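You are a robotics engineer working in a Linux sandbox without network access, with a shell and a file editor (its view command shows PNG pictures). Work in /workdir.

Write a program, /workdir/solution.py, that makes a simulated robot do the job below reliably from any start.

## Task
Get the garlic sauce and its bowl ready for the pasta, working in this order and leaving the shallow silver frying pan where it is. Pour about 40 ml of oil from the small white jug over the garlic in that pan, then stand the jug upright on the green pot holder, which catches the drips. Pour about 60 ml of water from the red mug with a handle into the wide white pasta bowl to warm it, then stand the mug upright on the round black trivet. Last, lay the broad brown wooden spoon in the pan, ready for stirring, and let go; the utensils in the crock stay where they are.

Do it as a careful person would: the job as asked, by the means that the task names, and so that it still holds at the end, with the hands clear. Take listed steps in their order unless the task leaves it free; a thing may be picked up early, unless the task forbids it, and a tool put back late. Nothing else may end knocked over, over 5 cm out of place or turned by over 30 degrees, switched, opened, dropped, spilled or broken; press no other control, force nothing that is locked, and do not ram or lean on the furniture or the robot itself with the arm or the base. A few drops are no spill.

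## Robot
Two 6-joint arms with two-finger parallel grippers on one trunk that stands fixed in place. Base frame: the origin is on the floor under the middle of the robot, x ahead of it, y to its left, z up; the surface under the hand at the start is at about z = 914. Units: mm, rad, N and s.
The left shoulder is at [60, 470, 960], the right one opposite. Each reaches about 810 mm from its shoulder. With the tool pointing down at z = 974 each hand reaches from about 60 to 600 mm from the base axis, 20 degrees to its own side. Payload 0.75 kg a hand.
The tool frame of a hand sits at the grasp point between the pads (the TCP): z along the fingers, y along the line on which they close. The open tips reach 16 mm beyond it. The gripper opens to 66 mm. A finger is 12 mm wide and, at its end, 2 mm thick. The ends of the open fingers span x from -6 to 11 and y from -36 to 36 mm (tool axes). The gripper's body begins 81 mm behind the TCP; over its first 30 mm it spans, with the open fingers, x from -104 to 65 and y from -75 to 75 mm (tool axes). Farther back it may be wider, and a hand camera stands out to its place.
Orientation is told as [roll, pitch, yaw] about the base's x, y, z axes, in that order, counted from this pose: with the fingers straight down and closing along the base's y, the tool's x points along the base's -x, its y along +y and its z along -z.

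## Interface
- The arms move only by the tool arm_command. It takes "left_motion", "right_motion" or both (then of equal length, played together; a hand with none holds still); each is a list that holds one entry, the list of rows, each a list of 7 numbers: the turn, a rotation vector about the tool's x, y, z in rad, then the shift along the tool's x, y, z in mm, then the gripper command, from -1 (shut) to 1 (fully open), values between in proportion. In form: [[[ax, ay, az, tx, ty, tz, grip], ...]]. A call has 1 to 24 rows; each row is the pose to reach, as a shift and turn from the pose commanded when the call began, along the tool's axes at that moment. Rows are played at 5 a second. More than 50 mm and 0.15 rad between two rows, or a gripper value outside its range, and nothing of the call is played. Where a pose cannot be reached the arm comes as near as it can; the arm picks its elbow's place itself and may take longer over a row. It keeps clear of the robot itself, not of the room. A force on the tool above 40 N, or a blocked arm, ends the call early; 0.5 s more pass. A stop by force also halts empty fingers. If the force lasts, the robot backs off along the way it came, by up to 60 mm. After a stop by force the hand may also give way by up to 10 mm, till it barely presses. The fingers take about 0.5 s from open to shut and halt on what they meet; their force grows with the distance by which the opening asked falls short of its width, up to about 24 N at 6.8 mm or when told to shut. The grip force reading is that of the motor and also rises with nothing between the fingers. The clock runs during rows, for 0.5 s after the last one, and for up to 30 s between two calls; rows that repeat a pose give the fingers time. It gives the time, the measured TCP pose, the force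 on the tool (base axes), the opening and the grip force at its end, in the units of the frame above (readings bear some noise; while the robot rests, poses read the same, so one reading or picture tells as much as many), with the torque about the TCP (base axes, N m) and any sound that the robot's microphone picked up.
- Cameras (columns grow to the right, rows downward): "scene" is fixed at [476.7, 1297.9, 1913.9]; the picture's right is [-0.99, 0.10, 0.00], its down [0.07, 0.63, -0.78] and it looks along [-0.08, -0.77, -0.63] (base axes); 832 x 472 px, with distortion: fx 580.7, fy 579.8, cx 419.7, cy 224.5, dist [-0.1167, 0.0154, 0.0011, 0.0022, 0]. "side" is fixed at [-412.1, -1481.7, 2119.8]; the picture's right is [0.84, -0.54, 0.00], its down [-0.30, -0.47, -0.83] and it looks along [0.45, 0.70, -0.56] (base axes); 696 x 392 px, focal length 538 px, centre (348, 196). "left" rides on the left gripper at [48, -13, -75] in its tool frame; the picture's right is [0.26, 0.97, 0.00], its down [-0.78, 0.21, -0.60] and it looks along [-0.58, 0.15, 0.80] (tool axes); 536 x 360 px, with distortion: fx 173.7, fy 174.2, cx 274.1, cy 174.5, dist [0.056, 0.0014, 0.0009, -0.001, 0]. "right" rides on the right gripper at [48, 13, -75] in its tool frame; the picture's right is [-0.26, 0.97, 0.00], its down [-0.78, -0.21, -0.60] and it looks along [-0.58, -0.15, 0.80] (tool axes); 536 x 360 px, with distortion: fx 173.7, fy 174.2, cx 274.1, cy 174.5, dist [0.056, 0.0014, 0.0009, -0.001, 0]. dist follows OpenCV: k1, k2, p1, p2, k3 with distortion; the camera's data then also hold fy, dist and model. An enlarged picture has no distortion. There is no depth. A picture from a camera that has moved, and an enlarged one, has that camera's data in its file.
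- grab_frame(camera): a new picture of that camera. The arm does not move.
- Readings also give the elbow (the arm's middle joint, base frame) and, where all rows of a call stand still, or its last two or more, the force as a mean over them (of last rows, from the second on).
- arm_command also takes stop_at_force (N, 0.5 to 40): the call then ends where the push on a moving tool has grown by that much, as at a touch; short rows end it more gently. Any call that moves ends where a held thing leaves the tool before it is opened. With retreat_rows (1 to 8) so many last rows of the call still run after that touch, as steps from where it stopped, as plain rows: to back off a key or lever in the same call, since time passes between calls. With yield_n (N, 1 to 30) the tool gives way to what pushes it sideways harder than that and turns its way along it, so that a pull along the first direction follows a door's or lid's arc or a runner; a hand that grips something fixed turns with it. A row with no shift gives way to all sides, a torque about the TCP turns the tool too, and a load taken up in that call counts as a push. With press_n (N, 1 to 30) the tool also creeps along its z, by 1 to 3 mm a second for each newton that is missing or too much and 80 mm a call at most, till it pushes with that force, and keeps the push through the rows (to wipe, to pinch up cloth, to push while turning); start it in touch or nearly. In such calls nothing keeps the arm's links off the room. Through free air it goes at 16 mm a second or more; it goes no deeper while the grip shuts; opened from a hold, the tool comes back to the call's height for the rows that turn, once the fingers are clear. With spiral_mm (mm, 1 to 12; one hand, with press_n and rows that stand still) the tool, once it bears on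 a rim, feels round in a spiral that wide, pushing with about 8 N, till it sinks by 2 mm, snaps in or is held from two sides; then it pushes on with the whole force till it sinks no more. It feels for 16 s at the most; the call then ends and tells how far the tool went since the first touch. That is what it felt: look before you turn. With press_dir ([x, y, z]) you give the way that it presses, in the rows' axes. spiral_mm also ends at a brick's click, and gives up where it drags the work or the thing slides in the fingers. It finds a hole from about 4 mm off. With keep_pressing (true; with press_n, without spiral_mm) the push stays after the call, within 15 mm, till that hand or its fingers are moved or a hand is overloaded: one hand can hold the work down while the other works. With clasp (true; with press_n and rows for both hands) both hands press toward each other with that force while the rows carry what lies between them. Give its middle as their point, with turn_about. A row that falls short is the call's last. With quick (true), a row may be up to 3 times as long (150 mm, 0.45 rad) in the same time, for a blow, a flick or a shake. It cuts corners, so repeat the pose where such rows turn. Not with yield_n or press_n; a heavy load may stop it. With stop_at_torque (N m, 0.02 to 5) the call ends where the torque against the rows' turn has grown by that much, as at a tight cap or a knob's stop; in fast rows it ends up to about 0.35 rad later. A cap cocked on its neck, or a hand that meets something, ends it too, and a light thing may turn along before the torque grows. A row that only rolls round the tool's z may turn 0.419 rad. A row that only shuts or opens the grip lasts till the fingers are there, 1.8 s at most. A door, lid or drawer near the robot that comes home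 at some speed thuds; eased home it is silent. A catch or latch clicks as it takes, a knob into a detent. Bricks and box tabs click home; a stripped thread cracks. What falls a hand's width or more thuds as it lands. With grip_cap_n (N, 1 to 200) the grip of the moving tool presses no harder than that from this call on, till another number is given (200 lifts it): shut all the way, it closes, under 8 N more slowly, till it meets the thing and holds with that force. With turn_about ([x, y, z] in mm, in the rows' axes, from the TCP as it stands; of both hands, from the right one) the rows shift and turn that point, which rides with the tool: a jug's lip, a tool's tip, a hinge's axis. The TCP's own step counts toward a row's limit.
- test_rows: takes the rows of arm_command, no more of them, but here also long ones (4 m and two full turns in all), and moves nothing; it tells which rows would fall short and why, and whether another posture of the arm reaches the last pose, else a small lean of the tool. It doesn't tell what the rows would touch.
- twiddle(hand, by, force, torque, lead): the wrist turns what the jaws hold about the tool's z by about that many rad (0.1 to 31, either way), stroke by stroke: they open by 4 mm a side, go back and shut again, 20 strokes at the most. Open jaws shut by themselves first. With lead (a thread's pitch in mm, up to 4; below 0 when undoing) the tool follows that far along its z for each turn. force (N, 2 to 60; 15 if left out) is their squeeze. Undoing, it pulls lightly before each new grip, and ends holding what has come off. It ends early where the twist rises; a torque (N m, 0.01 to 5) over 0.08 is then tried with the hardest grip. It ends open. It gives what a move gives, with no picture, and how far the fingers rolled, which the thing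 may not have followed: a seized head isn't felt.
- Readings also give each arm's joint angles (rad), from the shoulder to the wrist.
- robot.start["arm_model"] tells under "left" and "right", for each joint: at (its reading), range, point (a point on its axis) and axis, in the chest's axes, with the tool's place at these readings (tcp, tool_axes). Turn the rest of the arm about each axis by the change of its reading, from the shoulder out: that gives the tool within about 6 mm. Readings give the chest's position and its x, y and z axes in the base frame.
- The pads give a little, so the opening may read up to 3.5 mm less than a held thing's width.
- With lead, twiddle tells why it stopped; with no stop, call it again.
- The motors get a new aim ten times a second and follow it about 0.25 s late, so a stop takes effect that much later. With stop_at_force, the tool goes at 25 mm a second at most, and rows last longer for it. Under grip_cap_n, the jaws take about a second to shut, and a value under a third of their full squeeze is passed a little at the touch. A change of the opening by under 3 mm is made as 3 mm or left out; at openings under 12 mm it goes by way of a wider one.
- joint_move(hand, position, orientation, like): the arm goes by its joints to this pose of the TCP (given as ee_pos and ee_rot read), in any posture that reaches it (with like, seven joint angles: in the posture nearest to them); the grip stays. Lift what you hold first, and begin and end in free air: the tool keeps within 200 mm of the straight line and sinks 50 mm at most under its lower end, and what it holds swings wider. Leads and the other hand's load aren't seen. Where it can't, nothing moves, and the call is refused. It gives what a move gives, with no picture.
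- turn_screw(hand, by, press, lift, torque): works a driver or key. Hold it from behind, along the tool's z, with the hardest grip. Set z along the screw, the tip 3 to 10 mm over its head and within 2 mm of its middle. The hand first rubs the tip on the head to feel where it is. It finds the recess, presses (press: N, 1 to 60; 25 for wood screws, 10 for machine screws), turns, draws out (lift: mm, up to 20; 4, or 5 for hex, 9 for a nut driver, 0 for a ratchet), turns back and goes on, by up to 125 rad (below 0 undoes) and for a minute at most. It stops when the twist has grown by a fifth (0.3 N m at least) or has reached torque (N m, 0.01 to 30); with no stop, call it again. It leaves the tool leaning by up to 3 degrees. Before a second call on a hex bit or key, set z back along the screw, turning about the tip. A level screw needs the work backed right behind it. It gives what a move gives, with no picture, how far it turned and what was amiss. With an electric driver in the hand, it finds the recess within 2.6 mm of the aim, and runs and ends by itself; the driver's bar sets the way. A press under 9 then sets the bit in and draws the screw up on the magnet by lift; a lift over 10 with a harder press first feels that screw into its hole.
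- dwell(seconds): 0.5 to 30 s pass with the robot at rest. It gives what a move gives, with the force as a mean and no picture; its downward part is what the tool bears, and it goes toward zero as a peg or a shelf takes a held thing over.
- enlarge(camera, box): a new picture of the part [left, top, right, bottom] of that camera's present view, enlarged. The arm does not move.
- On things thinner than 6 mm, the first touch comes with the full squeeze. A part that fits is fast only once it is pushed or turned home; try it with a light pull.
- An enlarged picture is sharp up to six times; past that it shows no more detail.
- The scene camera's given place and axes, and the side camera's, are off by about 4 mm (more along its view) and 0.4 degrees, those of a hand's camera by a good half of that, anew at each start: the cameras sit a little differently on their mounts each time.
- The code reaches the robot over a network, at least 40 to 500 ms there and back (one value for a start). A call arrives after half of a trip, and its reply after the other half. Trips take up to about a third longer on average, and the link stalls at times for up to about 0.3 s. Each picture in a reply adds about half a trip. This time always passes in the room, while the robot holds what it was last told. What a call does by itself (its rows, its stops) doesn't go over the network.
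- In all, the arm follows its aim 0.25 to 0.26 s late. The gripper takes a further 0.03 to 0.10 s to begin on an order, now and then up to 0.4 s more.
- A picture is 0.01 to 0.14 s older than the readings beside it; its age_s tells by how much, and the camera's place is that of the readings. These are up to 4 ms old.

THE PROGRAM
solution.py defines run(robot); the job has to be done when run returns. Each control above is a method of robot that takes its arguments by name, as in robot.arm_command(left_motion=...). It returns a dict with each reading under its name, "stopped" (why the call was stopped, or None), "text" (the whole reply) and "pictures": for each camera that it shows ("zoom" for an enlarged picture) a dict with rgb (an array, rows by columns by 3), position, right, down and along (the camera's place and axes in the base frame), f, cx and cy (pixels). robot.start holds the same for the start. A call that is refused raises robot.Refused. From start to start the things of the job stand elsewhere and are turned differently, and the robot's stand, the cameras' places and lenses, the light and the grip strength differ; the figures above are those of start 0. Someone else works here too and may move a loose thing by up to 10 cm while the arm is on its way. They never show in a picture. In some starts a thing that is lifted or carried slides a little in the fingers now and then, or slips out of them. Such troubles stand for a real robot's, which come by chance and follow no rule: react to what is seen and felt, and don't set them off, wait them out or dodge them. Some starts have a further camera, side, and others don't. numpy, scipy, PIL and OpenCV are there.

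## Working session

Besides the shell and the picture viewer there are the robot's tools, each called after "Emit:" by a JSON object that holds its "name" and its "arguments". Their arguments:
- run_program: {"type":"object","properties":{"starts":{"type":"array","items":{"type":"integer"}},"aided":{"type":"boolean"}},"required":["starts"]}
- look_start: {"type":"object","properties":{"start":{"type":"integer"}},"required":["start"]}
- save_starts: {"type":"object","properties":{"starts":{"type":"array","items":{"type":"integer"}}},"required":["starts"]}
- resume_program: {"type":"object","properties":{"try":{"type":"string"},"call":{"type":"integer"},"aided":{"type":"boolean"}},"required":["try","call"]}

Start 0 reads:
t: 0.0
left_ee_pos: [286.7, 208.6, 1185.0]
left_ee_rot: [0.009, 0.005, -0.002]
left_contact_force: [-0.3, 0.3, 0.2]
left_torque: [0.02, -0.06, 0.01]
left_finger_gap: 66.0
left_grip_force: 0.1
left_joint angles: [0.857, 0.059, 0.0, 1.068, 0.0, 2.025, 0.853]
left_elbow: [110.8, 411.9, 1256.1]
right_ee_pos: [300.5, -469.6, 1158.1]
right_ee_rot: [0.0, 0.007, -0.002]
right_contact_force: [0.4, 0.6, -0.7]
right_torque: [0.06, -0.04, 0.01]
right_finger_gap: 66.0
right_grip_force: 0.0
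right_joint angles: [0.0, -0.335, 0.0, 1.585, 0.0, 1.901, 0.002]
right_elbow: [18.0, -470.0, 1263.0]
chest position: [-0.1, -0.1, 960.0]
chest axes: [[1.0, 0.0, 0.0], [0.0, 1.0, 0.0], [0.0, 0.0, 1.0]]
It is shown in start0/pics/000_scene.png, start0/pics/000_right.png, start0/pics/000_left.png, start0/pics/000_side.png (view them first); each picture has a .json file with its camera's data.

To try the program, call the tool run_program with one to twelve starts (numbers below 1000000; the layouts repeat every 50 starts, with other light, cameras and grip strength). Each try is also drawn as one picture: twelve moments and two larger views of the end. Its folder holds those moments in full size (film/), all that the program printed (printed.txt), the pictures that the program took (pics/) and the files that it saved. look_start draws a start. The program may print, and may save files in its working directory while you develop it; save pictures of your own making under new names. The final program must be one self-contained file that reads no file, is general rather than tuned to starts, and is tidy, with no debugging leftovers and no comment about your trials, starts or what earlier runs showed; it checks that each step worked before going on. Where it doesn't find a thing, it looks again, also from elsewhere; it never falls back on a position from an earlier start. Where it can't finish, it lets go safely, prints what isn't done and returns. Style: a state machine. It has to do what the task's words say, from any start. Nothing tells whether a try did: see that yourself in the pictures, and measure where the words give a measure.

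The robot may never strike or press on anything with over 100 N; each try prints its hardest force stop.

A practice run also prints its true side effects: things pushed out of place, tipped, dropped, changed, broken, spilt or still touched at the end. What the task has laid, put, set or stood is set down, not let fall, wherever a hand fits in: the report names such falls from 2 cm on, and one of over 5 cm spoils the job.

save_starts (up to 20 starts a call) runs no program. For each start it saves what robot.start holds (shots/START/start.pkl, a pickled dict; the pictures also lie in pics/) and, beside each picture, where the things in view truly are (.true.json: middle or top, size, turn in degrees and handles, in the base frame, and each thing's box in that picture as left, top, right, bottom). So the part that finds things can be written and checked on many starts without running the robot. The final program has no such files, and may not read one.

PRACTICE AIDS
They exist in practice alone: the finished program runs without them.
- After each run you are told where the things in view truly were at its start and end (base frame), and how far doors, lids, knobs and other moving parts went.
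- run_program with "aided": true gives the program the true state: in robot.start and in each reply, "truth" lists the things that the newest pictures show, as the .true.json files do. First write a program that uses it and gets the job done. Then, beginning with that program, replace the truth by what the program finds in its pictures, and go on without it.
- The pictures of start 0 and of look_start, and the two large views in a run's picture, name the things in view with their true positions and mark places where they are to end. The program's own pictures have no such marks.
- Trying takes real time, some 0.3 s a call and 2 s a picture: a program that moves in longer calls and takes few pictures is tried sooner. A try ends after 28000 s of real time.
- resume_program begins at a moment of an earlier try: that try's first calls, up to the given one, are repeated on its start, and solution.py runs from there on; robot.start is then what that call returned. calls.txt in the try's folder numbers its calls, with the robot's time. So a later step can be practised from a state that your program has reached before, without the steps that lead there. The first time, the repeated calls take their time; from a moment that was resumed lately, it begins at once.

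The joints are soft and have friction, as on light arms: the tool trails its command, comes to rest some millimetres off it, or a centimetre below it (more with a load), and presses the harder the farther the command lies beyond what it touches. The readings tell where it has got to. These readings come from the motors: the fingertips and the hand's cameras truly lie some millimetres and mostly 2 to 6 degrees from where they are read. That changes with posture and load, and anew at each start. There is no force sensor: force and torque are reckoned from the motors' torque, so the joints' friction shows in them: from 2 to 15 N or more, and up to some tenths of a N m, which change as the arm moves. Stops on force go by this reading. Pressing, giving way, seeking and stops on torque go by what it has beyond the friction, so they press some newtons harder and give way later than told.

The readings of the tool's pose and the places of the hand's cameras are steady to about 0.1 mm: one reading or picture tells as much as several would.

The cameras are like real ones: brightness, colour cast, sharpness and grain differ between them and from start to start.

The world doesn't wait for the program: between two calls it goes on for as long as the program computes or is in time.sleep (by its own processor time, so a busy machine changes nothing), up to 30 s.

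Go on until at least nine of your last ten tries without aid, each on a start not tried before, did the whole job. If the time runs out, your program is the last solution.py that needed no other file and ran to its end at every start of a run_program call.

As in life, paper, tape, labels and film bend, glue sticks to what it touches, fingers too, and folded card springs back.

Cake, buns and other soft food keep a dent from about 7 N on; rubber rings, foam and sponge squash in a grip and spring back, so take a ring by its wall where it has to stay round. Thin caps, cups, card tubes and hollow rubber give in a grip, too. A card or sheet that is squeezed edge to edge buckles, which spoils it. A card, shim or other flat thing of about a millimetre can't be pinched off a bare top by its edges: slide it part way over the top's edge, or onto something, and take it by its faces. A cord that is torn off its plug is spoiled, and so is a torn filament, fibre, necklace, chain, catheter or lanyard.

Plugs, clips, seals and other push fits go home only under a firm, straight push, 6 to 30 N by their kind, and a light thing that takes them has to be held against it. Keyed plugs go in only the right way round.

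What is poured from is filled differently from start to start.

```bash
cd /workdir; ls -laR . | head -60; nproc; free -g; python3 -V; python3 -c "import numpy, scipy, cv2, PIL; print(numpy.__version__, scipy.__version__, cv2.__version__, PIL.__version__)"; pip list 2>/dev/null
```

```text
.:
total 16
drwxr-xr-x  4 agent agent 4096 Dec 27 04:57 .
drwxr-xr-x 22 root  root  4096 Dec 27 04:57 ..
drwxr-xr-x  2 agent agent 4096 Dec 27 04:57 pics
drwxr-xr-x  3 agent agent 4096 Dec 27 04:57 start0

./pics:
total 8
drwxr-xr-x 2 agent agent 4096 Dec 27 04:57 .
drwxr-xr-x 4 agent agent 4096 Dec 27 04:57 ..

./start0:
total 12
drwxr-xr-x 3 agent agent 4096 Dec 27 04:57 .
drwxr-xr-x 4 agent agent 4096 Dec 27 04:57 ..
drwxr-xr-x 2 agent agent 4096 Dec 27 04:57 pics

./start0/pics:
total 1724
drwxr-xr-x 2 agent agent   4096 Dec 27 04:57 .
drwxr-xr-x 3 agent agent   4096 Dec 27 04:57 ..
-rw-r--r-- 1 agent agent    272 Jan  1  1970 000_left.json
-rw-r--r-- 1 agent agent 284419 Jan  1  1970 000_left.png
-rw-r--r-- 1 agent agent    273 Jan  1  1970 000_right.json
-rw-r--r-- 1 agent agent 312332 Jan  1  1970 000_right.png
-rw-r--r-- 1 agent agent    274 Jan  1  1970 000_scene.json
-rw-r--r-- 1 agent agent 657311 Jan  1  1970 000_scene.png
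-rw-r--r-- 1 agent agent    196 Jan  1  1970 000_side.json
-rw-r--r-- 1 agent agent 476410 Jan  1  1970 000_side.png
2
               total        used        free      shared  buff/cache   available
Mem:               3           0           3           0           0           3
Swap:              0           0           0
Python 3.13.15
2.3.5 1.16.1 4.12.0 12.3.0
```

View /workdir/start0/pics/000_scene.png

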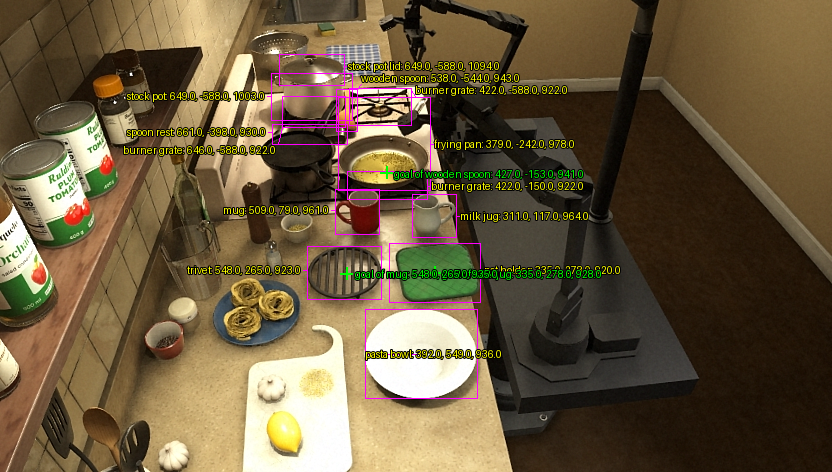

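View /workdir/start0/pics/000_right.png

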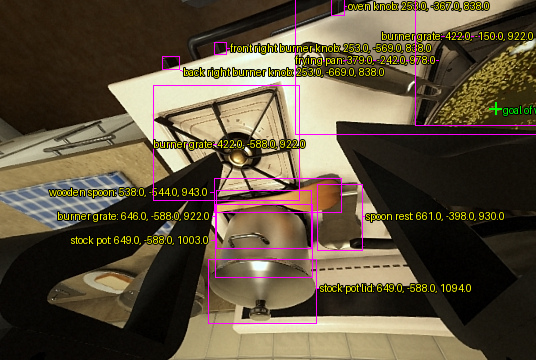

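View /workdir/start0/pics/000_left.png

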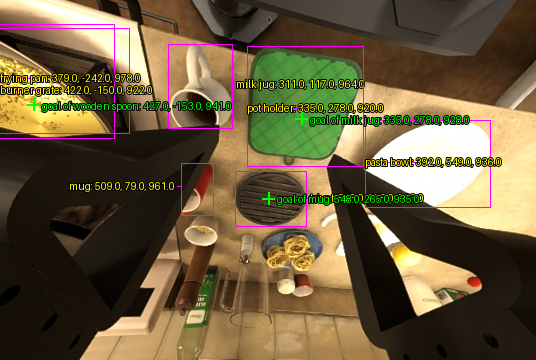

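View /workdir/start0/pics/000_side.png

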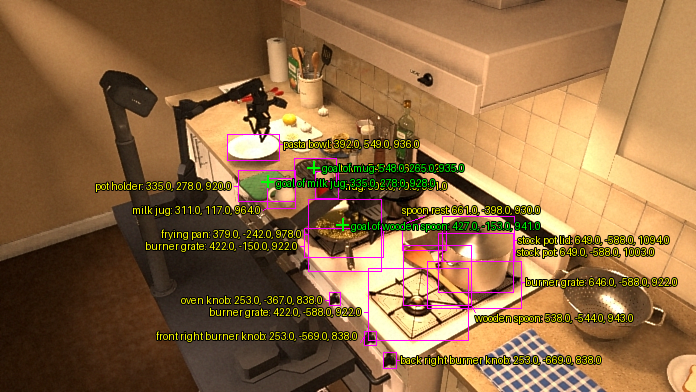

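Emit:
{"name": "save_starts", "arguments": {"starts": [0,1,2,3,4,5,6,7,8,9,10,11,12,13,14,15,16,17,18,19]}}

```text
shots/0: start.pkl, pics/000_scene.true.json, pics/000_right.true.json, pics/000_left.true.json, pics/000_side.true.json
shots/1: start.pkl, pics/000_scene.true.json, pics/000_right.true.json, pics/000_left.true.json, pics/000_side.true.json
shots/2: start.pkl, pics/000_scene.true.json, pics/000_right.true.json, pics/000_left.true.json, pics/000_side.true.json
shots/3: start.pkl, pics/000_scene.true.json, pics/000_right.true.json, pics/000_left.true.json, pics/000_side.true.json
shots/4: start.pkl, pics/000_scene.true.json, pics/000_right.true.json, pics/000_left.true.json, pics/000_side.true.json
shots/5: start.pkl, pics/000_scene.true.json, pics/000_right.true.json, pics/000_left.true.json, pics/000_side.true.json
shots/6: start.pkl, pics/000_scene.true.json, pics/000_right.true.json, pics/000_left.true.json, pics/000_side.true.json
shots/7: start.pkl, pics/000_scene.true.json, pics/000_right.true.json, pics/000_left.true.json, pics/000_side.true.json
shots/8: start.pkl, pics/000_scene.true.json, pics/000_right.true.json, pics/000_left.true.json, pics/000_side.true.json
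shots/9: start.pkl, pics/000_scene.true.json, pics/000_right.true.json, pics/000_left.true.json, pics/000_side.true.json
shots/10: start.pkl, pics/000_scene.true.json, pics/000_right.true.json, pics/000_left.true.json, pics/000_side.true.json
shots/11: start.pkl, pics/000_scene.true.json, pics/000_right.true.json, pics/000_left.true.json, pics/000_side.true.json
shots/12: start.pkl, pics/000_scene.true.json, pics/000_right.true.json, pics/000_left.true.json, pics/000_side.true.json
shots/13: start.pkl, pics/000_scene.true.json, pics/000_right.true.json, pics/000_left.true.json, pics/000_side.true.json
shots/14: start.pkl, pics/000_scene.true.json, pics/000_right.true.json, pics/000_left.true.json, pics/000_side.true.json
shots/15: start.pkl, pics/000_scene.true.json, pics/000_right.true.json, pics/000_left.true.json, pics/000_side.true.json
shots/16: start.pkl, pics/000_scene.true.json, pics/000_right.true.json, pics/000_left.true.json, pics/000_side.true.json
shots/17: start.pkl, pics/000_scene.true.json, pics/000_right.true.json, pics/000_left.true.json, pics/000_side.true.json
shots/18: start.pkl, pics/000_scene.true.json, pics/000_right.true.json, pics/000_left.true.json, pics/000_side.true.json
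shots/19: start.pkl, pics/000_scene.true.json, pics/000_right.true.json, pics/000_left.true.json, pics/000_side.true.json
```

```bash
cd /workdir; cat start0/pics/*.json; ls -R shots | head -40; cat shots/0/pics/*scene.true.json
```

```text
{"position": [240.3, 195.0, 1260.5], "right": [-0.2557, 0.9667, 0.0099], "down": [0.7799, 0.2002, 0.5931], "along": [0.5714, 0.1594, -0.8051], "f": 173.7, "cx": 274.1, "cy": 174.5, "fy": 174.2, "dist": [0.056, 0.0014, 0.0009, -0.001, 0], "model": "radial", "age_s": 0.032}{"position": [252.4, -458.2, 1232.5], "right": [0.257, 0.9664, -0.0012], "down": [0.7804, -0.2068, 0.5902], "along": [0.5701, -0.1526, -0.8073], "f": 173.7, "cx": 274.1, "cy": 174.5, "fy": 174.2, "dist": [0.056, 0.0014, 0.0009, -0.001, 0], "model": "radial", "age_s": 0.03}{"position": [476.7, 1297.9, 1913.9], "right": [-0.9946, 0.1043, 0.0], "down": [0.0656, 0.6259, -0.7772], "along": [-0.081, -0.7729, -0.6293], "f": 580.7, "cx": 419.7, "cy": 224.5, "fy": 579.8, "dist": [-0.1167, 0.0154, 0.0011, 0.0022, 0], "model": "radial", "age_s": 0.109}{"position": [-412.1, -1481.7, 2119.8], "right": [0.8391, -0.544, 0.0], "down": [-0.3028, -0.467, -0.8308], "along": [0.452, 0.6971, -0.5565], "f": 538.5, "cx": 348.0, "cy": 196.0, "age_s": 0.067}shots:
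0
1
10
11
12
13
14
15
16
17
18
19
2
3
4
5
6
7
8
9

shots/0:
pics
start.pkl

shots/0/pics:
000_left.json
000_left.png
000_left.true.json
000_right.json
000_right.png
000_right.true.json
000_scene.json
000_scene.png
000_scene.true.json
000_side.json
000_side.png
000_side.true.json

{"time_s": 0.0, "things": [{"name": "milk jug", "centre": [311.0, 117.0, 964.0], "size": [115.0, 75.0, 100.0], "yaw": -176.0, "tilt": 0, "foot_top_z": [914.0, 1014.0], "handles": [[258.0, 113.0, 978.0]], "box": [412, 194, 456, 237]}, {"name": "frying pan", "centre": [379.0, -242.0, 978.0], "size": [468.0, 265.0, 88.0], "yaw": -118.0, "tilt": 0, "foot_top_z": [934.0, 1022.0], "handles": [[309.0, -373.0, 1008.0]], "box": [338, 97, 430, 190]}, {"name": "pot holder", "centre": [335.0, 278.0, 920.0], "size": [182.0, 201.0, 12.0], "yaw": -86.0, "tilt": 0, "foot_top_z": [914.0, 926.0], "box": [389, 243, 480, 302]}, {"name": "mug", "centre": [509.0, 79.0, 961.0], "size": [116.0, 78.0, 95.0], "yaw": -1.0, "tilt": 0, "foot_top_z": [914.0, 1009.0], "handles": [[562.0, 78.0, 969.0]], "box": [335, 189, 379, 234]}, {"name": "pasta bowl", "centre": [392.0, 549.0, 936.0], "size": [230.0, 226.0, 45.0], "yaw": 175.0, "tilt": 0, "foot_top_z": [914.0, 959.0], "box": [365, 309, 477, 398]}, {"name": "trivet", "centre": [548.0, 265.0, 923.0], "size": [180.0, 180.0, 18.0], "yaw": 88.0, "tilt": 0, "foot_top_z": [914.0, 932.0], "box": [307, 246, 381, 299]}, {"name": "wooden spoon", "centre": [538.0, -544.0, 943.0], "size": [305.0, 72.0, 10.0], "yaw": -90.0, "tilt": 21, "foot_top_z": [922.0, 963.0], "box": [336, 89, 357, 131]}, {"name": "burner grate", "centre": [422.0, -588.0, 922.0], "size": [223.0, 230.0, 24.0], "yaw": -90.0, "tilt": 0, "foot_top_z": [910.0, 934.0], "box": [349, 88, 411, 125]}, {"name": "front right burner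 knob", "centre": [253.0, -569.0, 838.0], "handles": [[243.0, -569.0, 838.0]], "moves": "turns", "axis": [-1.0, 0.0, 0.0], "pivot": [263.0, -569.0, 838.0], "now": 0.0, "shut_open": [0.0, 165.0]}, {"name": "oven knob", "centre": [253.0, -367.0, 838.0], "handles": [[243.0, -367.0, 838.0]], "moves": "turns", "axis": [-1.0, 0.0, 0.0], "pivot": [263.0, -367.0, 838.0], "now": 0.0, "shut_open": [0.0, 265.0]}, {"name": "stock pot lid", "centre": [649.0, -588.0, 1094.0], "size": [220.0, 220.0, 59.0], "yaw": 0.0, "tilt": 0, "foot_top_z": [1064.0, 1124.0], "handles": [[649.0, -588.0, 1118.0]], "box": [279, 54, 344, 85]}, {"name": "back right burner knob", "centre": [253.0, -669.0, 838.0], "handles": [[243.0, -669.0, 838.0]], "moves": "turns", "axis": [-1.0, 0.0, 0.0], "pivot": [263.0, -669.0, 838.0], "now": 0.0, "shut_open": [0.0, 165.0]}, {"name": "stock pot", "centre": [649.0, -588.0, 1003.0], "size": [278.0, 218.0, 137.0], "yaw": 0.0, "tilt": 0, "foot_top_z": [934.0, 1071.0], "handles": [[784.0, -588.0, 1041.0], [514.0, -588.0, 1041.0]], "box": [271, 73, 352, 120]}, {"name": "burner grate", "centre": [422.0, -150.0, 922.0], "size": [223.0, 230.0, 24.0], "yaw": -90.0, "tilt": 0, "foot_top_z": [910.0, 934.0], "box": [347, 171, 427, 199]}, {"name": "spoon rest", "centre": [661.0, -398.0, 930.0], "size": [245.0, 118.0, 31.0], "yaw": -1.0, "tilt": 0, "foot_top_z": [914.0, 945.0], "box": [272, 124, 347, 144]}, {"name": "burner grate", "centre": [646.0, -588.0, 922.0], "size": [223.0, 230.0, 24.0], "yaw": 90.0, "tilt": 0, "foot_top_z": [910.0, 934.0], "box": [282, 96, 345, 127]}]}
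```

Emit:
{"name": "save_starts", "arguments": {"starts": [20,21,22,23,24,25,26,27,28,29,30,31,32,33,34,35,36,37,38,39]}}

```text
shots/20: start.pkl, pics/000_scene.true.json, pics/000_right.true.json, pics/000_left.true.json, pics/000_side.true.json
shots/21: start.pkl, pics/000_scene.true.json, pics/000_right.true.json, pics/000_left.true.json, pics/000_side.true.json
shots/22: start.pkl, pics/000_scene.true.json, pics/000_right.true.json, pics/000_left.true.json, pics/000_side.true.json
shots/23: start.pkl, pics/000_scene.true.json, pics/000_right.true.json, pics/000_left.true.json, pics/000_side.true.json
shots/24: start.pkl, pics/000_scene.true.json, pics/000_right.true.json, pics/000_left.true.json, pics/000_side.true.json
shots/25: start.pkl, pics/000_scene.true.json, pics/000_right.true.json, pics/000_left.true.json, pics/000_side.true.json
shots/26: start.pkl, pics/000_scene.true.json, pics/000_right.true.json, pics/000_left.true.json, pics/000_side.true.json
shots/27: start.pkl, pics/000_scene.true.json, pics/000_right.true.json, pics/000_left.true.json, pics/000_side.true.json
shots/28: start.pkl, pics/000_scene.true.json, pics/000_right.true.json, pics/000_left.true.json, pics/000_side.true.json
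shots/29: start.pkl, pics/000_scene.true.json, pics/000_right.true.json, pics/000_left.true.json, pics/000_side.true.json
shots/30: start.pkl, pics/000_scene.true.json, pics/000_right.true.json, pics/000_left.true.json, pics/000_side.true.json
shots/31: start.pkl, pics/000_scene.true.json, pics/000_right.true.json, pics/000_left.true.json, pics/000_side.true.json
shots/32: start.pkl, pics/000_scene.true.json, pics/000_right.true.json, pics/000_left.true.json, pics/000_side.true.json
shots/33: start.pkl, pics/000_scene.true.json, pics/000_right.true.json, pics/000_left.true.json, pics/000_side.true.json
shots/34: start.pkl, pics/000_scene.true.json, pics/000_right.true.json, pics/000_left.true.json, pics/000_side.true.json
shots/35: start.pkl, pics/000_scene.true.json, pics/000_right.true.json, pics/000_left.true.json, pics/000_side.true.json
shots/36: start.pkl, pics/000_scene.true.json, pics/000_right.true.json, pics/000_left.true.json, pics/000_side.true.json
shots/37: start.pkl, pics/000_scene.true.json, pics/000_right.true.json, pics/000_left.true.json, pics/000_side.true.json
shots/38: start.pkl, pics/000_scene.true.json, pics/000_right.true.json, pics/000_left.true.json, pics/000_side.true.json
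shots/39: start.pkl, pics/000_scene.true.json, pics/000_right.true.json, pics/000_left.true.json, pics/000_side.true.json
```

```bash
cd /workdir; mkdir -p dev viz; cat > dev/common.py <<'E'
import pickle, json, glob, os, numpy as np, cv2
def load(s):
    return pickle.load(open(f'/workdir/shots/{s}/start.pkl','rb'))
def truth(s):
    out={}
    for f in sorted(glob.glob(f'/workdir/shots/{s}/pics/*.true.json')):
        for t in json.load(open(f))['things']:
            k=t['name']
            if k=='burner grate': k+=str(t['centre'][:2])
            out.setdefault(k,t)
    return out
def starts():
    return sorted(int(os.path.basename(p)) for p in glob.glob('/workdir/shots/*'))
def save(name,rgb):
    cv2.imwrite('/workdir/viz/'+name,np.ascontiguousarray(rgb[:,:,::-1]))
def grid(ims,n):
    h=max(i.shape[0] for i in ims); w=max(i.shape[1] for i in ims)
    rows=(len(ims)+n-1)//n
    G=np.zeros((rows*h,n*w,3),np.uint8)
    for k,i in enumerate(ims):
        G[(k//n)*h:(k//n)*h+i.shape[0],(k%n)*w:(k%n)*w+i.shape[1]]=i
    return G
def label(im,t):
    im=np.ascontiguousarray(im).copy()
    cv2.putText(im,str(t),(5,18),0,0.6,(0,0,0),4); cv2.putText(im,str(t),(5,18),0,0.6,(0,255,255),1)
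    return im
E
cd dev; python3 -c "
from common import *
d=load(0)
for k,v in d.items():
    if k=='pictures':
        for c,p in v.items(): print(c,{a:(b.shape if a=='rgb' else b) for a,b in p.items()})
    else: print(k,':',v)
"
```

```text
stopped : None
text : t: 0.0
left_ee_pos: [286.7, 208.6, 1185.0]
left_ee_rot: [0.009, 0.005, -0.002]
left_contact_force: [-0.3, 0.3, 0.2]
left_torque: [0.02, -0.06, 0.01]
left_finger_gap: 66.0
left_grip_force: 0.1
left_joint angles: [0.857, 0.059, 0.0, 1.068, 0.0, 2.025, 0.853]
left_elbow: [110.8, 411.9, 1256.1]
right_ee_pos: [300.5, -469.6, 1158.1]
right_ee_rot: [0.0, 0.007, -0.002]
right_contact_force: [0.4, 0.6, -0.7]
right_torque: [0.06, -0.04, 0.01]
right_finger_gap: 66.0
right_grip_force: 0.0
right_joint angles: [0.0, -0.335, 0.0, 1.585, 0.0, 1.901, 0.002]
right_elbow: [18.0, -470.0, 1263.0]
chest position: [-0.1, -0.1, 960.0]
chest axes: [[1.0, 0.0, 0.0], [0.0, 1.0, 0.0], [0.0, 0.0, 1.0]]
t : 0.0
left_ee_pos : [286.7, 208.6, 1185.0]
left_ee_rot : [0.009, 0.005, -0.002]
left_contact_force : [-0.3, 0.3, 0.2]
left_torque : [0.02, -0.06, 0.01]
left_finger_gap : 66.0
left_grip_force : 0.1
left_joint angles : [0.857, 0.059, 0.0, 1.068, 0.0, 2.025, 0.853]
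left_elbow : [110.8, 411.9, 1256.1]
right_ee_pos : [300.5, -469.6, 1158.1]
right_ee_rot : [0.0, 0.007, -0.002]
right_contact_force : [0.4, 0.6, -0.7]
right_torque : [0.06, -0.04, 0.01]
right_finger_gap : 66.0
right_grip_force : 0.0
right_joint angles : [0.0, -0.335, 0.0, 1.585, 0.0, 1.901, 0.002]
right_elbow : [18.0, -470.0, 1263.0]
chest position : [-0.1, -0.1, 960.0]
chest axes : [[1.0, 0.0, 0.0], [0.0, 1.0, 0.0], [0.0, 0.0, 1.0]]
scene {'position': array([ 476.7, 1297.9, 1913.9]), 'right': array([-0.9946,  0.1043,  0.    ]), 'down': array([ 0.0656,  0.6259, -0.7772]), 'along': array([-0.081 , -0.7729, -0.6293]), 'f': 580.7, 'cx': 419.7, 'cy': 224.5, 'fy': 579.8, 'dist': array([-0.1167,  0.0154,  0.0011,  0.0022,  0.    ]), 'model': 'radial', 'age_s': 0.109, 'rgb': (472, 832, 3)}
right {'position': array([ 252.4, -458.2, 1232.5]), 'right': array([ 0.257 ,  0.9664, -0.0012]), 'down': array([ 0.7804, -0.2068,  0.5902]), 'along': array([ 0.5701, -0.1526, -0.8073]), 'f': 173.7, 'cx': 274.1, 'cy': 174.5, 'fy': 174.2, 'dist': array([ 0.056 ,  0.0014,  0.0009, -0.001 ,  0.    ]), 'model': 'radial', 'age_s': 0.03, 'rgb': (360, 536, 3)}
left {'position': array([ 240.3,  195. , 1260.5]), 'right': array([-0.2557,  0.9667,  0.0099]), 'down': array([0.7799, 0.2002, 0.5931]), 'along': array([ 0.5714,  0.1594, -0.8051]), 'f': 173.7, 'cx': 274.1, 'cy': 174.5, 'fy': 174.2, 'dist': array([ 0.056 ,  0.0014,  0.0009, -0.001 ,  0.    ]), 'model': 'radial', 'age_s': 0.032, 'rgb': (360, 536, 3)}
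side {'position': array([ -412.1, -1481.7,  2119.8]), 'right': array([ 0.8391, -0.544 ,  0.    ]), 'down': array([-0.3028, -0.467 , -0.8308]), 'along': array([ 0.452 ,  0.6971, -0.5565]), 'f': 538.5, 'cx': 348.0, 'cy': 196.0, 'age_s': 0.067, 'rgb': (392, 696, 3)}
arm_model : {'left': {'at': [0.85661, 0.05934, 0.0, 1.06779, 0.0, 2.02493, 0.85416], 'range': [[-3.05433, 3.05433], [-1.81514, 1.22173], [0.0, 0.0], [0.03491, 3.10669], [-3.05433, 3.05433], [-1.8326, 2.19911], [-3.05433, 3.05433]], 'point': [[60.0, 470.0, -48.0], [60.0, 470.0, 0.0], [60.0, 470.0, 0.0], [110.6, 411.6, 295.9], [228.9, 275.1, 381.8], [288.1, 206.9, 424.7], [287.4, 207.7, 320.0]], 'axis': [[0.0, 0.0, -1.0], [0.7556, 0.655, 0.0], [0.0, 0.0, 0.0], [0.7556, 0.655, 0.0], [-0.5917, 0.6825, -0.4292], [0.7556, 0.6551, 0.0], [0.0069, -0.0079, 0.9999]], 'slides': [False, False, False, False, False, False, False], 'tcp': [286.8, 208.5, 225.0], 'tool_axes': [[-1.0, 0.0015, 0.0061], [0.0016, 1.0, 0.0079], [-0.0061, 0.0079, -1.0]]}, 'right': {'at': [0.0007, -0.33528, 0.0, 1.58406, 0.00035, 1.90119, 0.00227], 'range': [[-3.05433, 3.05433], [-1.81514, 1.22173], [0.0, 0.0], [0.03491, 3.10669], [-3.05433, 3.05433], [-1.8326, 2.19911], [-3.05433, 3.05433]], 'point': [[60.0, -470.0, -48.1], [60.0, -470.0, 0.0], [60.0, -470.0, 0.0], [17.5, -470.0, 302.9], [207.3, -469.9, 366.2], [302.1, -469.8, 397.8], [301.2, -469.8, 293.1]], 'axis': [[0.0, 0.0, 1.0], [-0.0007, 1.0, 0.0], [0.0, 0.0, 0.0], [-0.0007, 1.0, 0.0], [0.9486, 0.0007, 0.3165], [-0.0008, 1.0, 0.0003], [-0.0084, 0.0003, -1.0]], 'slides': [False, False, False, False, False, False, False], 'tcp': [300.5, -469.8, 198.1], 'tool_axes': [[-1.0, 0.0023, 0.0076], [0.0023, 1.0, 0.0003], [-0.0076, 0.0003, -1.0]]}}
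```

```bash
cd /workdir/dev; python3 -c "
from common import *
S=starts()
for b in range(0,40,6):
    save(f'scene{b}.png',grid([label(load(s)['pictures']['scene']['rgb'],s) for s in S[b:b+6]],2))
for n in ['milk jug','mug','frying pan','pot holder','trivet','pasta bowl','wooden spoon','spoon rest']:
    print(n)
    for s in S:
        t=truth(s).get(n)
        print(' ',s, None if t is None else (t['centre'],t['size'],t['yaw'],t['tilt'],t['foot_top_z'],t.get('handles')))
" > /tmp/o.txt; head -165 /tmp/o.txt
```

```text
milk jug
  0 ([311.0, 117.0, 964.0], [115.0, 75.0, 100.0], -176.0, 0, [914.0, 1014.0], [[258.0, 113.0, 978.0]])
  1 ([332.0, 148.0, 964.0], [115.0, 75.0, 100.0], -6.0, 0, [914.0, 1014.0], [[385.0, 142.0, 978.0]])
  2 ([548.0, 123.0, 964.0], [115.0, 75.0, 100.0], 178.0, 0, [914.0, 1014.0], [[495.0, 125.0, 978.0]])
  3 ([357.0, 157.0, 964.0], [115.0, 75.0, 100.0], -165.0, 0, [914.0, 1014.0], [[306.0, 143.0, 978.0]])
  4 ([445.0, 192.0, 964.0], [115.0, 75.0, 100.0], 6.0, 0, [914.0, 1014.0], [[498.0, 197.0, 978.0]])
  5 ([404.0, 170.0, 964.0], [115.0, 75.0, 100.0], 160.0, 0, [914.0, 1014.0], [[354.0, 188.0, 978.0]])
  6 ([346.0, 163.0, 964.0], [115.0, 75.0, 100.0], 169.0, 0, [914.0, 1014.0], [[294.0, 173.0, 978.0]])
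  7 ([395.0, 169.0, 964.0], [115.0, 75.0, 100.0], -6.0, 0, [914.0, 1014.0], [[448.0, 164.0, 978.0]])
  8 ([357.0, 199.0, 964.0], [115.0, 75.0, 100.0], 0.0, 0, [914.0, 1014.0], [[410.0, 198.0, 978.0]])
  9 ([353.0, 206.0, 964.0], [115.0, 75.0, 100.0], -22.0, 0, [914.0, 1014.0], [[403.0, 187.0, 978.0]])
  10 ([410.0, 145.0, 964.0], [115.0, 75.0, 100.0], 14.0, 0, [914.0, 1014.0], [[461.0, 158.0, 978.0]])
  11 ([371.0, 210.0, 964.0], [115.0, 75.0, 100.0], -107.0, 0, [914.0, 1014.0], [[355.0, 159.0, 978.0]])
  12 ([403.0, 198.0, 964.0], [115.0, 75.0, 100.0], 164.0, 0, [914.0, 1014.0], [[351.0, 213.0, 978.0]])
  13 ([400.0, 182.0, 964.0], [115.0, 75.0, 100.0], -90.0, 0, [914.0, 1014.0], [[400.0, 129.0, 978.0]])
  14 ([400.0, 132.0, 964.0], [115.0, 75.0, 100.0], -90.0, 0, [914.0, 1014.0], [[400.0, 79.0, 978.0]])
  15 ([379.0, 173.0, 964.0], [115.0, 75.0, 100.0], -173.0, 0, [914.0, 1014.0], [[326.0, 166.0, 978.0]])
  16 ([340.0, 99.0, 964.0], [115.0, 75.0, 100.0], 157.0, 0, [914.0, 1014.0], [[291.0, 120.0, 978.0]])
  17 ([318.0, 163.0, 964.0], [115.0, 75.0, 100.0], -153.0, 0, [914.0, 1014.0], [[270.0, 139.0, 978.0]])
  18 ([411.0, 175.0, 964.0], [115.0, 75.0, 100.0], 170.0, 0, [914.0, 1014.0], [[359.0, 184.0, 978.0]])
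  19 ([387.0, 164.0, 964.0], [115.0, 75.0, 100.0], -155.0, 0, [914.0, 1014.0], [[339.0, 142.0, 978.0]])
  20 ([404.0, 221.0, 964.0], [115.0, 75.0, 100.0], 166.0, 0, [914.0, 1014.0], [[353.0, 234.0, 978.0]])
  21 ([423.0, 221.0, 964.0], [115.0, 75.0, 100.0], -1.0, 0, [914.0, 1014.0], [[476.0, 219.0, 978.0]])
  22 ([346.0, 202.0, 964.0], [115.0, 75.0, 100.0], -96.0, 0, [914.0, 1014.0], [[341.0, 149.0, 978.0]])
  23 ([352.0, 159.0, 964.0], [115.0, 75.0, 100.0], -151.0, 0, [914.0, 1014.0], [[306.0, 133.0, 978.0]])
  24 ([377.0, 7.0, 964.0], [115.0, 75.0, 100.0], -92.0, 0, [914.0, 1014.0], [[376.0, -46.0, 978.0]])
  25 ([380.0, 53.0, 964.0], [115.0, 75.0, 100.0], 16.0, 0, [914.0, 1014.0], [[432.0, 67.0, 978.0]])
  26 ([372.0, 100.0, 964.0], [115.0, 75.0, 100.0], -87.0, 0, [914.0, 1014.0], [[375.0, 47.0, 978.0]])
  27 ([400.0, 148.0, 964.0], [115.0, 75.0, 100.0], -12.0, 0, [914.0, 1014.0], [[452.0, 137.0, 978.0]])
  28 ([397.0, 173.0, 964.0], [115.0, 75.0, 100.0], 176.0, 0, [914.0, 1014.0], [[344.0, 177.0, 978.0]])
  29 ([432.0, 158.0, 964.0], [115.0, 75.0, 100.0], 92.0, 0, [914.0, 1014.0], [[430.0, 211.0, 978.0]])
  30 ([460.0, 78.0, 964.0], [115.0, 75.0, 100.0], 178.0, 0, [914.0, 1014.0], [[407.0, 79.0, 978.0]])
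  31 ([342.0, 213.0, 964.0], [115.0, 75.0, 100.0], 31.0, 0, [914.0, 1014.0], [[387.0, 241.0, 978.0]])
  32 ([389.0, 154.0, 964.0], [115.0, 75.0, 100.0], 37.0, 0, [914.0, 1014.0], [[431.0, 186.0, 978.0]])
  33 ([334.0, 99.0, 964.0], [115.0, 75.0, 100.0], 12.0, 0, [914.0, 1014.0], [[386.0, 110.0, 978.0]])
  34 ([406.0, 217.0, 964.0], [115.0, 75.0, 100.0], 17.0, 0, [914.0, 1014.0], [[457.0, 233.0, 978.0]])
  35 ([341.0, 157.0, 964.0], [115.0, 75.0, 100.0], 36.0, 0, [914.0, 1014.0], [[384.0, 188.0, 978.0]])
  36 ([355.0, 134.0, 964.0], [115.0, 75.0, 100.0], 174.0, 0, [914.0, 1014.0], [[302.0, 139.0, 978.0]])
  37 ([346.0, 208.0, 964.0], [115.0, 75.0, 100.0], 15.0, 0, [914.0, 1014.0], [[397.0, 221.0, 978.0]])
  38 ([356.0, 138.0, 964.0], [115.0, 75.0, 100.0], 172.0, 0, [914.0, 1014.0], [[303.0, 146.0, 978.0]])
  39 ([463.0, 138.0, 964.0], [115.0, 75.0, 100.0], 9.0, 0, [914.0, 1014.0], [[516.0, 146.0, 978.0]])
mug
  0 ([509.0, 79.0, 961.0], [116.0, 78.0, 95.0], -1.0, 0, [914.0, 1009.0], [[562.0, 78.0, 969.0]])
  1 ([479.0, 153.0, 961.0], [116.0, 78.0, 95.0], 156.0, 0, [914.0, 1009.0], [[430.0, 175.0, 969.0]])
  2 ([711.0, 120.0, 961.0], [116.0, 78.0, 95.0], 13.0, 0, [914.0, 1009.0], [[764.0, 132.0, 969.0]])
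  3 ([535.0, 180.0, 961.0], [116.0, 78.0, 95.0], -178.0, 0, [914.0, 1009.0], [[482.0, 179.0, 969.0]])
  4 ([603.0, 233.0, 961.0], [116.0, 78.0, 95.0], -4.0, 0, [914.0, 1009.0], [[656.0, 230.0, 969.0]])
  5 ([530.0, 152.0, 961.0], [116.0, 78.0, 95.0], -90.0, 0, [914.0, 1009.0], [[530.0, 98.0, 969.0]])
  6 ([514.0, 158.0, 961.0], [116.0, 78.0, 95.0], 92.0, 0, [914.0, 1009.0], [[513.0, 211.0, 969.0]])
  7 ([574.0, 176.0, 961.0], [116.0, 78.0, 95.0], -169.0, 0, [914.0, 1009.0], [[522.0, 166.0, 969.0]])
  8 ([564.0, 188.0, 961.0], [116.0, 78.0, 95.0], 171.0, 0, [914.0, 1009.0], [[511.0, 196.0, 969.0]])
  9 ([554.0, 222.0, 961.0], [116.0, 78.0, 95.0], -3.0, 0, [914.0, 1009.0], [[607.0, 220.0, 969.0]])
  10 ([532.0, 164.0, 961.0], [116.0, 78.0, 95.0], -94.0, 0, [914.0, 1009.0], [[528.0, 111.0, 969.0]])
  11 ([583.0, 204.0, 961.0], [116.0, 78.0, 95.0], -178.0, 0, [914.0, 1009.0], [[530.0, 202.0, 969.0]])
  12 ([589.0, 209.0, 961.0], [116.0, 78.0, 95.0], 100.0, 0, [914.0, 1009.0], [[579.0, 261.0, 969.0]])
  13 ([530.0, 202.0, 961.0], [116.0, 78.0, 95.0], -90.0, 0, [914.0, 1009.0], [[530.0, 148.0, 969.0]])
  14 ([584.0, 159.0, 961.0], [116.0, 78.0, 95.0], 7.0, 0, [914.0, 1009.0], [[637.0, 166.0, 969.0]])
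  15 ([522.0, 154.0, 961.0], [116.0, 78.0, 95.0], 165.0, 0, [914.0, 1009.0], [[470.0, 168.0, 969.0]])
  16 ([469.0, 106.0, 961.0], [116.0, 78.0, 95.0], -84.0, 0, [914.0, 1009.0], [[474.0, 53.0, 969.0]])
  17 ([467.0, 156.0, 961.0], [116.0, 78.0, 95.0], -2.0, 0, [914.0, 1009.0], [[520.0, 154.0, 969.0]])
  18 ([558.0, 157.0, 961.0], [116.0, 78.0, 95.0], -152.0, 0, [914.0, 1009.0], [[511.0, 131.0, 969.0]])
  19 ([579.0, 152.0, 961.0], [116.0, 78.0, 95.0], -28.0, 0, [914.0, 1009.0], [[626.0, 126.0, 969.0]])
  20 ([571.0, 210.0, 961.0], [116.0, 78.0, 95.0], -7.0, 0, [914.0, 1009.0], [[624.0, 203.0, 969.0]])
  21 ([580.0, 202.0, 961.0], [116.0, 78.0, 95.0], -90.0, 0, [914.0, 1009.0], [[580.0, 148.0, 969.0]])
  22 ([593.0, 205.0, 961.0], [116.0, 78.0, 95.0], 10.0, 0, [914.0, 1009.0], [[645.0, 215.0, 969.0]])
  23 ([571.0, 153.0, 961.0], [116.0, 78.0, 95.0], -167.0, 0, [914.0, 1009.0], [[518.0, 141.0, 969.0]])
  24 ([584.0, 18.0, 961.0], [116.0, 78.0, 95.0], -1.0, 0, [914.0, 1009.0], [[638.0, 17.0, 969.0]])
  25 ([554.0, 77.0, 961.0], [116.0, 78.0, 95.0], 1.0, 0, [914.0, 1009.0], [[607.0, 78.0, 969.0]])
  26 ([519.0, 116.0, 961.0], [116.0, 78.0, 95.0], -162.0, 0, [914.0, 1009.0], [[468.0, 99.0, 969.0]])
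  27 ([554.0, 161.0, 961.0], [116.0, 78.0, 95.0], -97.0, 0, [914.0, 1009.0], [[547.0, 108.0, 969.0]])
  28 ([580.0, 158.0, 961.0], [116.0, 78.0, 95.0], -18.0, 0, [914.0, 1009.0], [[631.0, 142.0, 969.0]])
  29 ([585.0, 172.0, 961.0], [116.0, 78.0, 95.0], 15.0, 0, [914.0, 1009.0], [[637.0, 186.0, 969.0]])
  30 ([656.0, 61.0, 961.0], [116.0, 78.0, 95.0], -80.0, 0, [914.0, 1009.0], [[666.0, 9.0, 969.0]])
  31 ([520.0, 213.0, 961.0], [116.0, 78.0, 95.0], -32.0, 0, [914.0, 1009.0], [[566.0, 184.0, 969.0]])
  32 ([563.0, 160.0, 961.0], [116.0, 78.0, 95.0], 158.0, 0, [914.0, 1009.0], [[514.0, 180.0, 969.0]])
  33 ([536.0, 101.0, 961.0], [116.0, 78.0, 95.0], -20.0, 0, [914.0, 1009.0], [[586.0, 82.0, 969.0]])
  34 ([654.0, 204.0, 961.0], [116.0, 78.0, 95.0], 174.0, 0, [914.0, 1009.0], [[601.0, 210.0, 969.0]])
  35 ([496.0, 164.0, 961.0], [116.0, 78.0, 95.0], -166.0, 0, [914.0, 1009.0], [[444.0, 151.0, 969.0]])
  36 ([530.0, 152.0, 961.0], [116.0, 78.0, 95.0], -90.0, 0, [914.0, 1009.0], [[530.0, 98.0, 969.0]])
  37 ([525.0, 209.0, 961.0], [116.0, 78.0, 95.0], -33.0, 0, [914.0, 1009.0], [[570.0, 180.0, 969.0]])
  38 ([564.0, 157.0, 961.0], [116.0, 78.0, 95.0], 137.0, 0, [914.0, 1009.0], [[525.0, 194.0, 969.0]])
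  39 ([609.0, 161.0, 961.0], [116.0, 78.0, 95.0], -102.0, 0, [914.0, 1009.0], [[598.0, 108.0, 969.0]])
frying pan
  0 ([379.0, -242.0, 978.0], [468.0, 265.0, 88.0], -118.0, 0, [934.0, 1022.0], [[309.0, -373.0, 1008.0]])
  1 ([379.0, -192.0, 978.0], [468.0, 265.0, 88.0], -118.0, 0, [934.0, 1022.0], [[309.0, -323.0, 1008.0]])
  2 ([579.0, -242.0, 978.0], [468.0, 265.0, 88.0], -118.0, 0, [934.0, 1022.0], [[509.0, -373.0, 1008.0]])
  3 ([429.0, -192.0, 978.0], [468.0, 265.0, 88.0], -118.0, 0, [934.0, 1022.0], [[359.0, -323.0, 1008.0]])
  4 ([429.0, -142.0, 978.0], [468.0, 265.0, 88.0], -118.0, 0, [934.0, 1022.0], [[359.0, -273.0, 1008.0]])
  5 ([429.0, -192.0, 978.0], [468.0, 265.0, 88.0], -118.0, 0, [934.0, 1022.0], [[359.0, -323.0, 1008.0]])
  6 ([429.0, -192.0, 978.0], [468.0, 265.0, 88.0], -118.0, 0, [934.0, 1022.0], [[359.0, -323.0, 1008.0]])
  7 ([429.0, -192.0, 978.0], [468.0, 265.0, 88.0], -118.0, 0, [934.0, 1022.0], [[359.0, -323.0, 1008.0]])
  8 ([429.0, -142.0, 978.0], [468.0, 265.0, 88.0], -118.0, 0, [934.0, 1022.0], [[359.0, -273.0, 1008.0]])
  9 ([379.0, -142.0, 978.0], [468.0, 265.0, 88.0], -118.0, 0, [934.0, 1022.0], [[309.0, -273.0, 1008.0]])
  10 ([379.0, -192.0, 978.0], [468.0, 265.0, 88.0], -118.0, 0, [934.0, 1022.0], [[309.0, -323.0, 1008.0]])
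  11 ([429.0, -142.0, 978.0], [468.0, 265.0, 88.0], -118.0, 0, [934.0, 1022.0], [[359.0, -273.0, 1008.0]])
  12 ([479.0, -142.0, 978.0], [468.0, 265.0, 88.0], -118.0, 0, [934.0, 1022.0], [[409.0, -273.0, 1008.0]])
  13 ([429.0, -142.0, 978.0], [468.0, 265.0, 88.0], -118.0, 0, [934.0, 1022.0], [[359.0, -273.0, 1008.0]])
  14 ([429.0, -192.0, 978.0], [468.0, 265.0, 88.0], -118.0, 0, [934.0, 1022.0], [[359.0, -323.0, 1008.0]])
  15 ([429.0, -192.0, 978.0], [468.0, 265.0, 88.0], -118.0, 0, [934.0, 1022.0], [[359.0, -323.0, 1008.0]])
  16 ([379.0, -242.0, 978.0], [468.0, 265.0, 88.0], -118.0, 0, [934.0, 1022.0], [[309.0, -373.0, 1008.0]])
  17 ([379.0, -192.0, 978.0], [468.0, 265.0, 88.0], -118.0, 0, [934.0, 1022.0], [[309.0, -323.0, 1008.0]])
  18 ([429.0, -192.0, 978.0], [468.0, 265.0, 88.0], -118.0, 0, [934.0, 1022.0], [[359.0, -323.0, 1008.0]])
  19 ([429.0, -192.0, 978.0], [468.0, 265.0, 88.0], -118.0, 0, [934.0, 1022.0], [[359.0, -323.0, 1008.0]])
  20 ([429.0, -142.0, 978.0], [468.0, 265.0, 88.0], -118.0, 0, [934.0, 1022.0], [[359.0, -273.0, 1008.0]])
  21 ([479.0, -142.0, 978.0], [468.0, 265.0, 88.0], -118.0, 0, [934.0, 1022.0], [[409.0, -273.0, 1008.0]])
  22 ([429.0, -142.0, 978.0], [468.0, 265.0, 88.0], -118.0, 0, [934.0, 1022.0], [[359.0, -273.0, 1008.0]])
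  23 ([429.0, -192.0, 978.0], [468.0, 265.0, 88.0], -118.0, 0, [934.0, 1022.0], [[359.0, -323.0, 1008.0]])
  24 ([479.0, -342.0, 978.0], [468.0, 265.0, 88.0], -118.0, 0, [934.0, 1022.0], [[409.0, -473.0, 1008.0]])
  25 ([429.0, -292.0, 978.0], [468.0, 265.0, 88.0], -118.0, 0, [934.0, 1022.0], [[359.0, -423.0, 1008.0]])
  26 ([379.0, -242.0, 978.0], [468.0, 265.0, 88.0], -118.0, 0, [934.0, 1022.0], [[309.0, -373.0, 1008.0]])
  27 ([429.0, -192.0, 978.0], [468.0, 265.0, 88.0], -118.0, 0, [934.0, 1022.0], [[359.0, -323.0, 1008.0]])
  28 ([429.0, -192.0, 978.0], [468.0, 265.0, 88.0], -118.0, 0, [934.0, 1022.0], [[359.0, -323.0, 1008.0]])
  29 ([429.0, -192.0, 978.0], [468.0, 265.0, 88.0], -118.0, 0, [934.0, 1022.0], [[359.0, -323.0, 1008.0]])
  30 ([529.0, -292.0, 978.0], [468.0, 265.0, 88.0], -118.0, 0, [934.0, 1022.0], [[459.0, -423.0, 1008.0]])
  31 ([379.0, -142.0, 978.0], [468.0, 265.0, 88.0], -118.0, 0, [934.0, 1022.0], [[309.0, -273.0, 1008.0]])
  32 ([429.0, -192.0, 978.0], [468.0, 265.0, 88.0], -118.0, 0, [934.0, 1022.0], [[359.0, -323.0, 1008.0]])
  33 ([379.0, -242.0, 978.0], [468.0, 265.0, 88.0], -118.0, 0, [934.0, 1022.0], [[309.0, -373.0, 1008.0]])
  34 ([479.0, -142.0, 978.0], [468.0, 265.0, 88.0], -118.0, 0, [934.0, 1022.0], [[409.0, -273.0, 1008.0]])
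  35 ([379.0, -192.0, 978.0], [468.0, 265.0, 88.0], -118.0, 0, [934.0, 1022.0], [[309.0, -323.0, 1008.0]])
  36 ([429.0, -192.0, 978.0], [468.0, 265.0, 88.0], -118.0, 0, [934.0, 1022.0], [[359.0, -323.0, 1008.0]])
  37 ([429.0, -142.0, 978.0], [468.0, 265.0, 88.0], -118.0, 0, [934.0, 1022.0], [[359.0, -273.0, 1008.0]])
  38 ([429.0, -192.0, 978.0], [468.0, 265.0, 88.0], -118.0, 0, [934.0, 1022.0], [[359.0, -323.0, 1008.0]])
  39 ([479.0, -192.0, 978.0], [468.0, 265.0, 88.0], -118.0, 0, [934.0, 1022.0], [[409.0, -323.0, 1008.0]])
pot holder
  0 ([335.0, 278.0, 920.0], [182.0, 201.0, 12.0], -86.0, 0, [914.0, 926.0], None)
  1 ([360.0, 330.0, 920.0], [182.0, 201.0, 12.0], -90.0, 0, [914.0, 926.0], None)
  2 ([560.0, 280.0, 920.0], [182.0, 201.0, 12.0], -90.0, 0, [914.0, 926.0], None)
  3 ([410.0, 330.0, 920.0], [182.0, 201.0, 12.0], -90.0, 0, [914.0, 926.0], None)
  4 ([410.0, 380.0, 920.0], [182.0, 201.0, 12.0], -90.0, 0, [914.0, 926.0], None)
  5 ([410.0, 330.0, 920.0], [182.0, 201.0, 12.0], -90.0, 0, [914.0, 926.0], None)
  6 ([410.0, 330.0, 920.0], [182.0, 201.0, 12.0], -90.0, 0, [914.0, 926.0], None)
  7 ([380.0, 323.0, 920.0], [182.0, 201.0, 12.0], -92.0, 0, [914.0, 926.0], None)
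  8 ([390.0, 384.0, 920.0], [182.0, 201.0, 12.0], 88.0, 0, [914.0, 926.0], None)
  9 ([360.0, 380.0, 920.0], [182.0, 201.0, 12.0], -90.0, 0, [914.0, 926.0], None)
  10 ([354.0, 317.0, 920.0], [182.0, 201.0, 12.0], 2.0, 0, [914.0, 926.0], None)
  11 ([410.0, 380.0, 920.0], [182.0, 201.0, 12.0], -90.0, 0, [914.0, 926.0], None)
  12 ([460.0, 380.0, 920.0], [182.0, 201.0, 12.0], -90.0, 0, [914.0, 926.0], None)
  13 ([385.0, 401.0, 920.0], [182.0, 201.0, 12.0], -13.0, 0, [914.0, 926.0], None)
  14 ([410.0, 330.0, 920.0], [182.0, 201.0, 12.0], -90.0, 0, [914.0, 926.0], None)
  15 ([410.0, 330.0, 920.0], [182.0, 201.0, 12.0], -90.0, 0, [914.0, 926.0], None)
  16 ([360.0, 280.0, 920.0], [182.0, 201.0, 12.0], -90.0, 0, [914.0, 926.0], None)
  17 ([360.0, 330.0, 920.0], [182.0, 201.0, 12.0], -90.0, 0, [914.0, 926.0], None)
  18 ([407.0, 372.0, 920.0], [182.0, 201.0, 12.0], -3.0, 0, [914.0, 926.0], None)
  19 ([410.0, 330.0, 920.0], [182.0, 201.0, 12.0], -90.0, 0, [914.0, 926.0], None)
  20 ([410.0, 380.0, 920.0], [182.0, 201.0, 12.0], -90.0, 0, [914.0, 926.0], None)
  21 ([460.0, 380.0, 920.0], [182.0, 201.0, 12.0], -90.0, 0, [914.0, 926.0], None)
  22 ([410.0, 380.0, 920.0], [182.0, 201.0, 12.0], -90.0, 0, [914.0, 926.0], None)
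  23 ([410.0, 330.0, 920.0], [182.0, 201.0, 12.0], -90.0, 0, [914.0, 926.0], None)
  24 ([460.0, 180.0, 920.0], [182.0, 201.0, 12.0], -90.0, 0, [914.0, 926.0], None)
  25 ([410.0, 230.0, 920.0], [182.0, 201.0, 12.0], -90.0, 0, [914.0, 926.0], None)
  26 ([360.0, 280.0, 920.0], [182.0, 201.0, 12.0], -90.0, 0, [914.0, 926.0], None)
  27 ([384.0, 326.0, 920.0], [182.0, 201.0, 12.0], 1.0, 0, [914.0, 926.0], None)
  28 ([410.0, 330.0, 920.0], [182.0, 201.0, 12.0], -90.0, 0, [914.0, 926.0], None)
  29 ([393.0, 355.0, 920.0], [182.0, 201.0, 12.0], 88.0, 0, [914.0, 926.0], None)
  30 ([510.0, 230.0, 920.0], [182.0, 201.0, 12.0], -90.0, 0, [914.0, 926.0], None)
  31 ([360.0, 380.0, 920.0], [182.0, 201.0, 12.0], -90.0, 0, [914.0, 926.0], None)
  32 ([410.0, 330.0, 920.0], [182.0, 201.0, 12.0], -90.0, 0, [914.0, 926.0], None)
  33 ([360.0, 280.0, 920.0], [182.0, 201.0, 12.0], -90.0, 0, [914.0, 926.0], None)
  34 ([460.0, 380.0, 920.0], [182.0, 201.0, 12.0], -90.0, 0, [914.0, 926.0], None)
  35 ([360.0, 330.0, 920.0], [182.0, 201.0, 12.0], -90.0, 0, [914.0, 926.0], None)
  36 ([410.0, 330.0, 920.0], [182.0, 201.0, 12.0], -90.0, 0, [914.0, 926.0], None)
  37 ([410.0, 380.0, 920.0], [182.0, 201.0, 12.0], -90.0, 0, [914.0, 926.0], None)
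  38 ([410.0, 330.0, 920.0], [182.0, 201.0, 12.0], -90.0, 0, [914.0, 926.0], None)
  39 ([460.0, 330.0, 920.0], [182.0, 201.0, 12.0], -90.0, 0, [914.0, 926.0], None)
trivet
```

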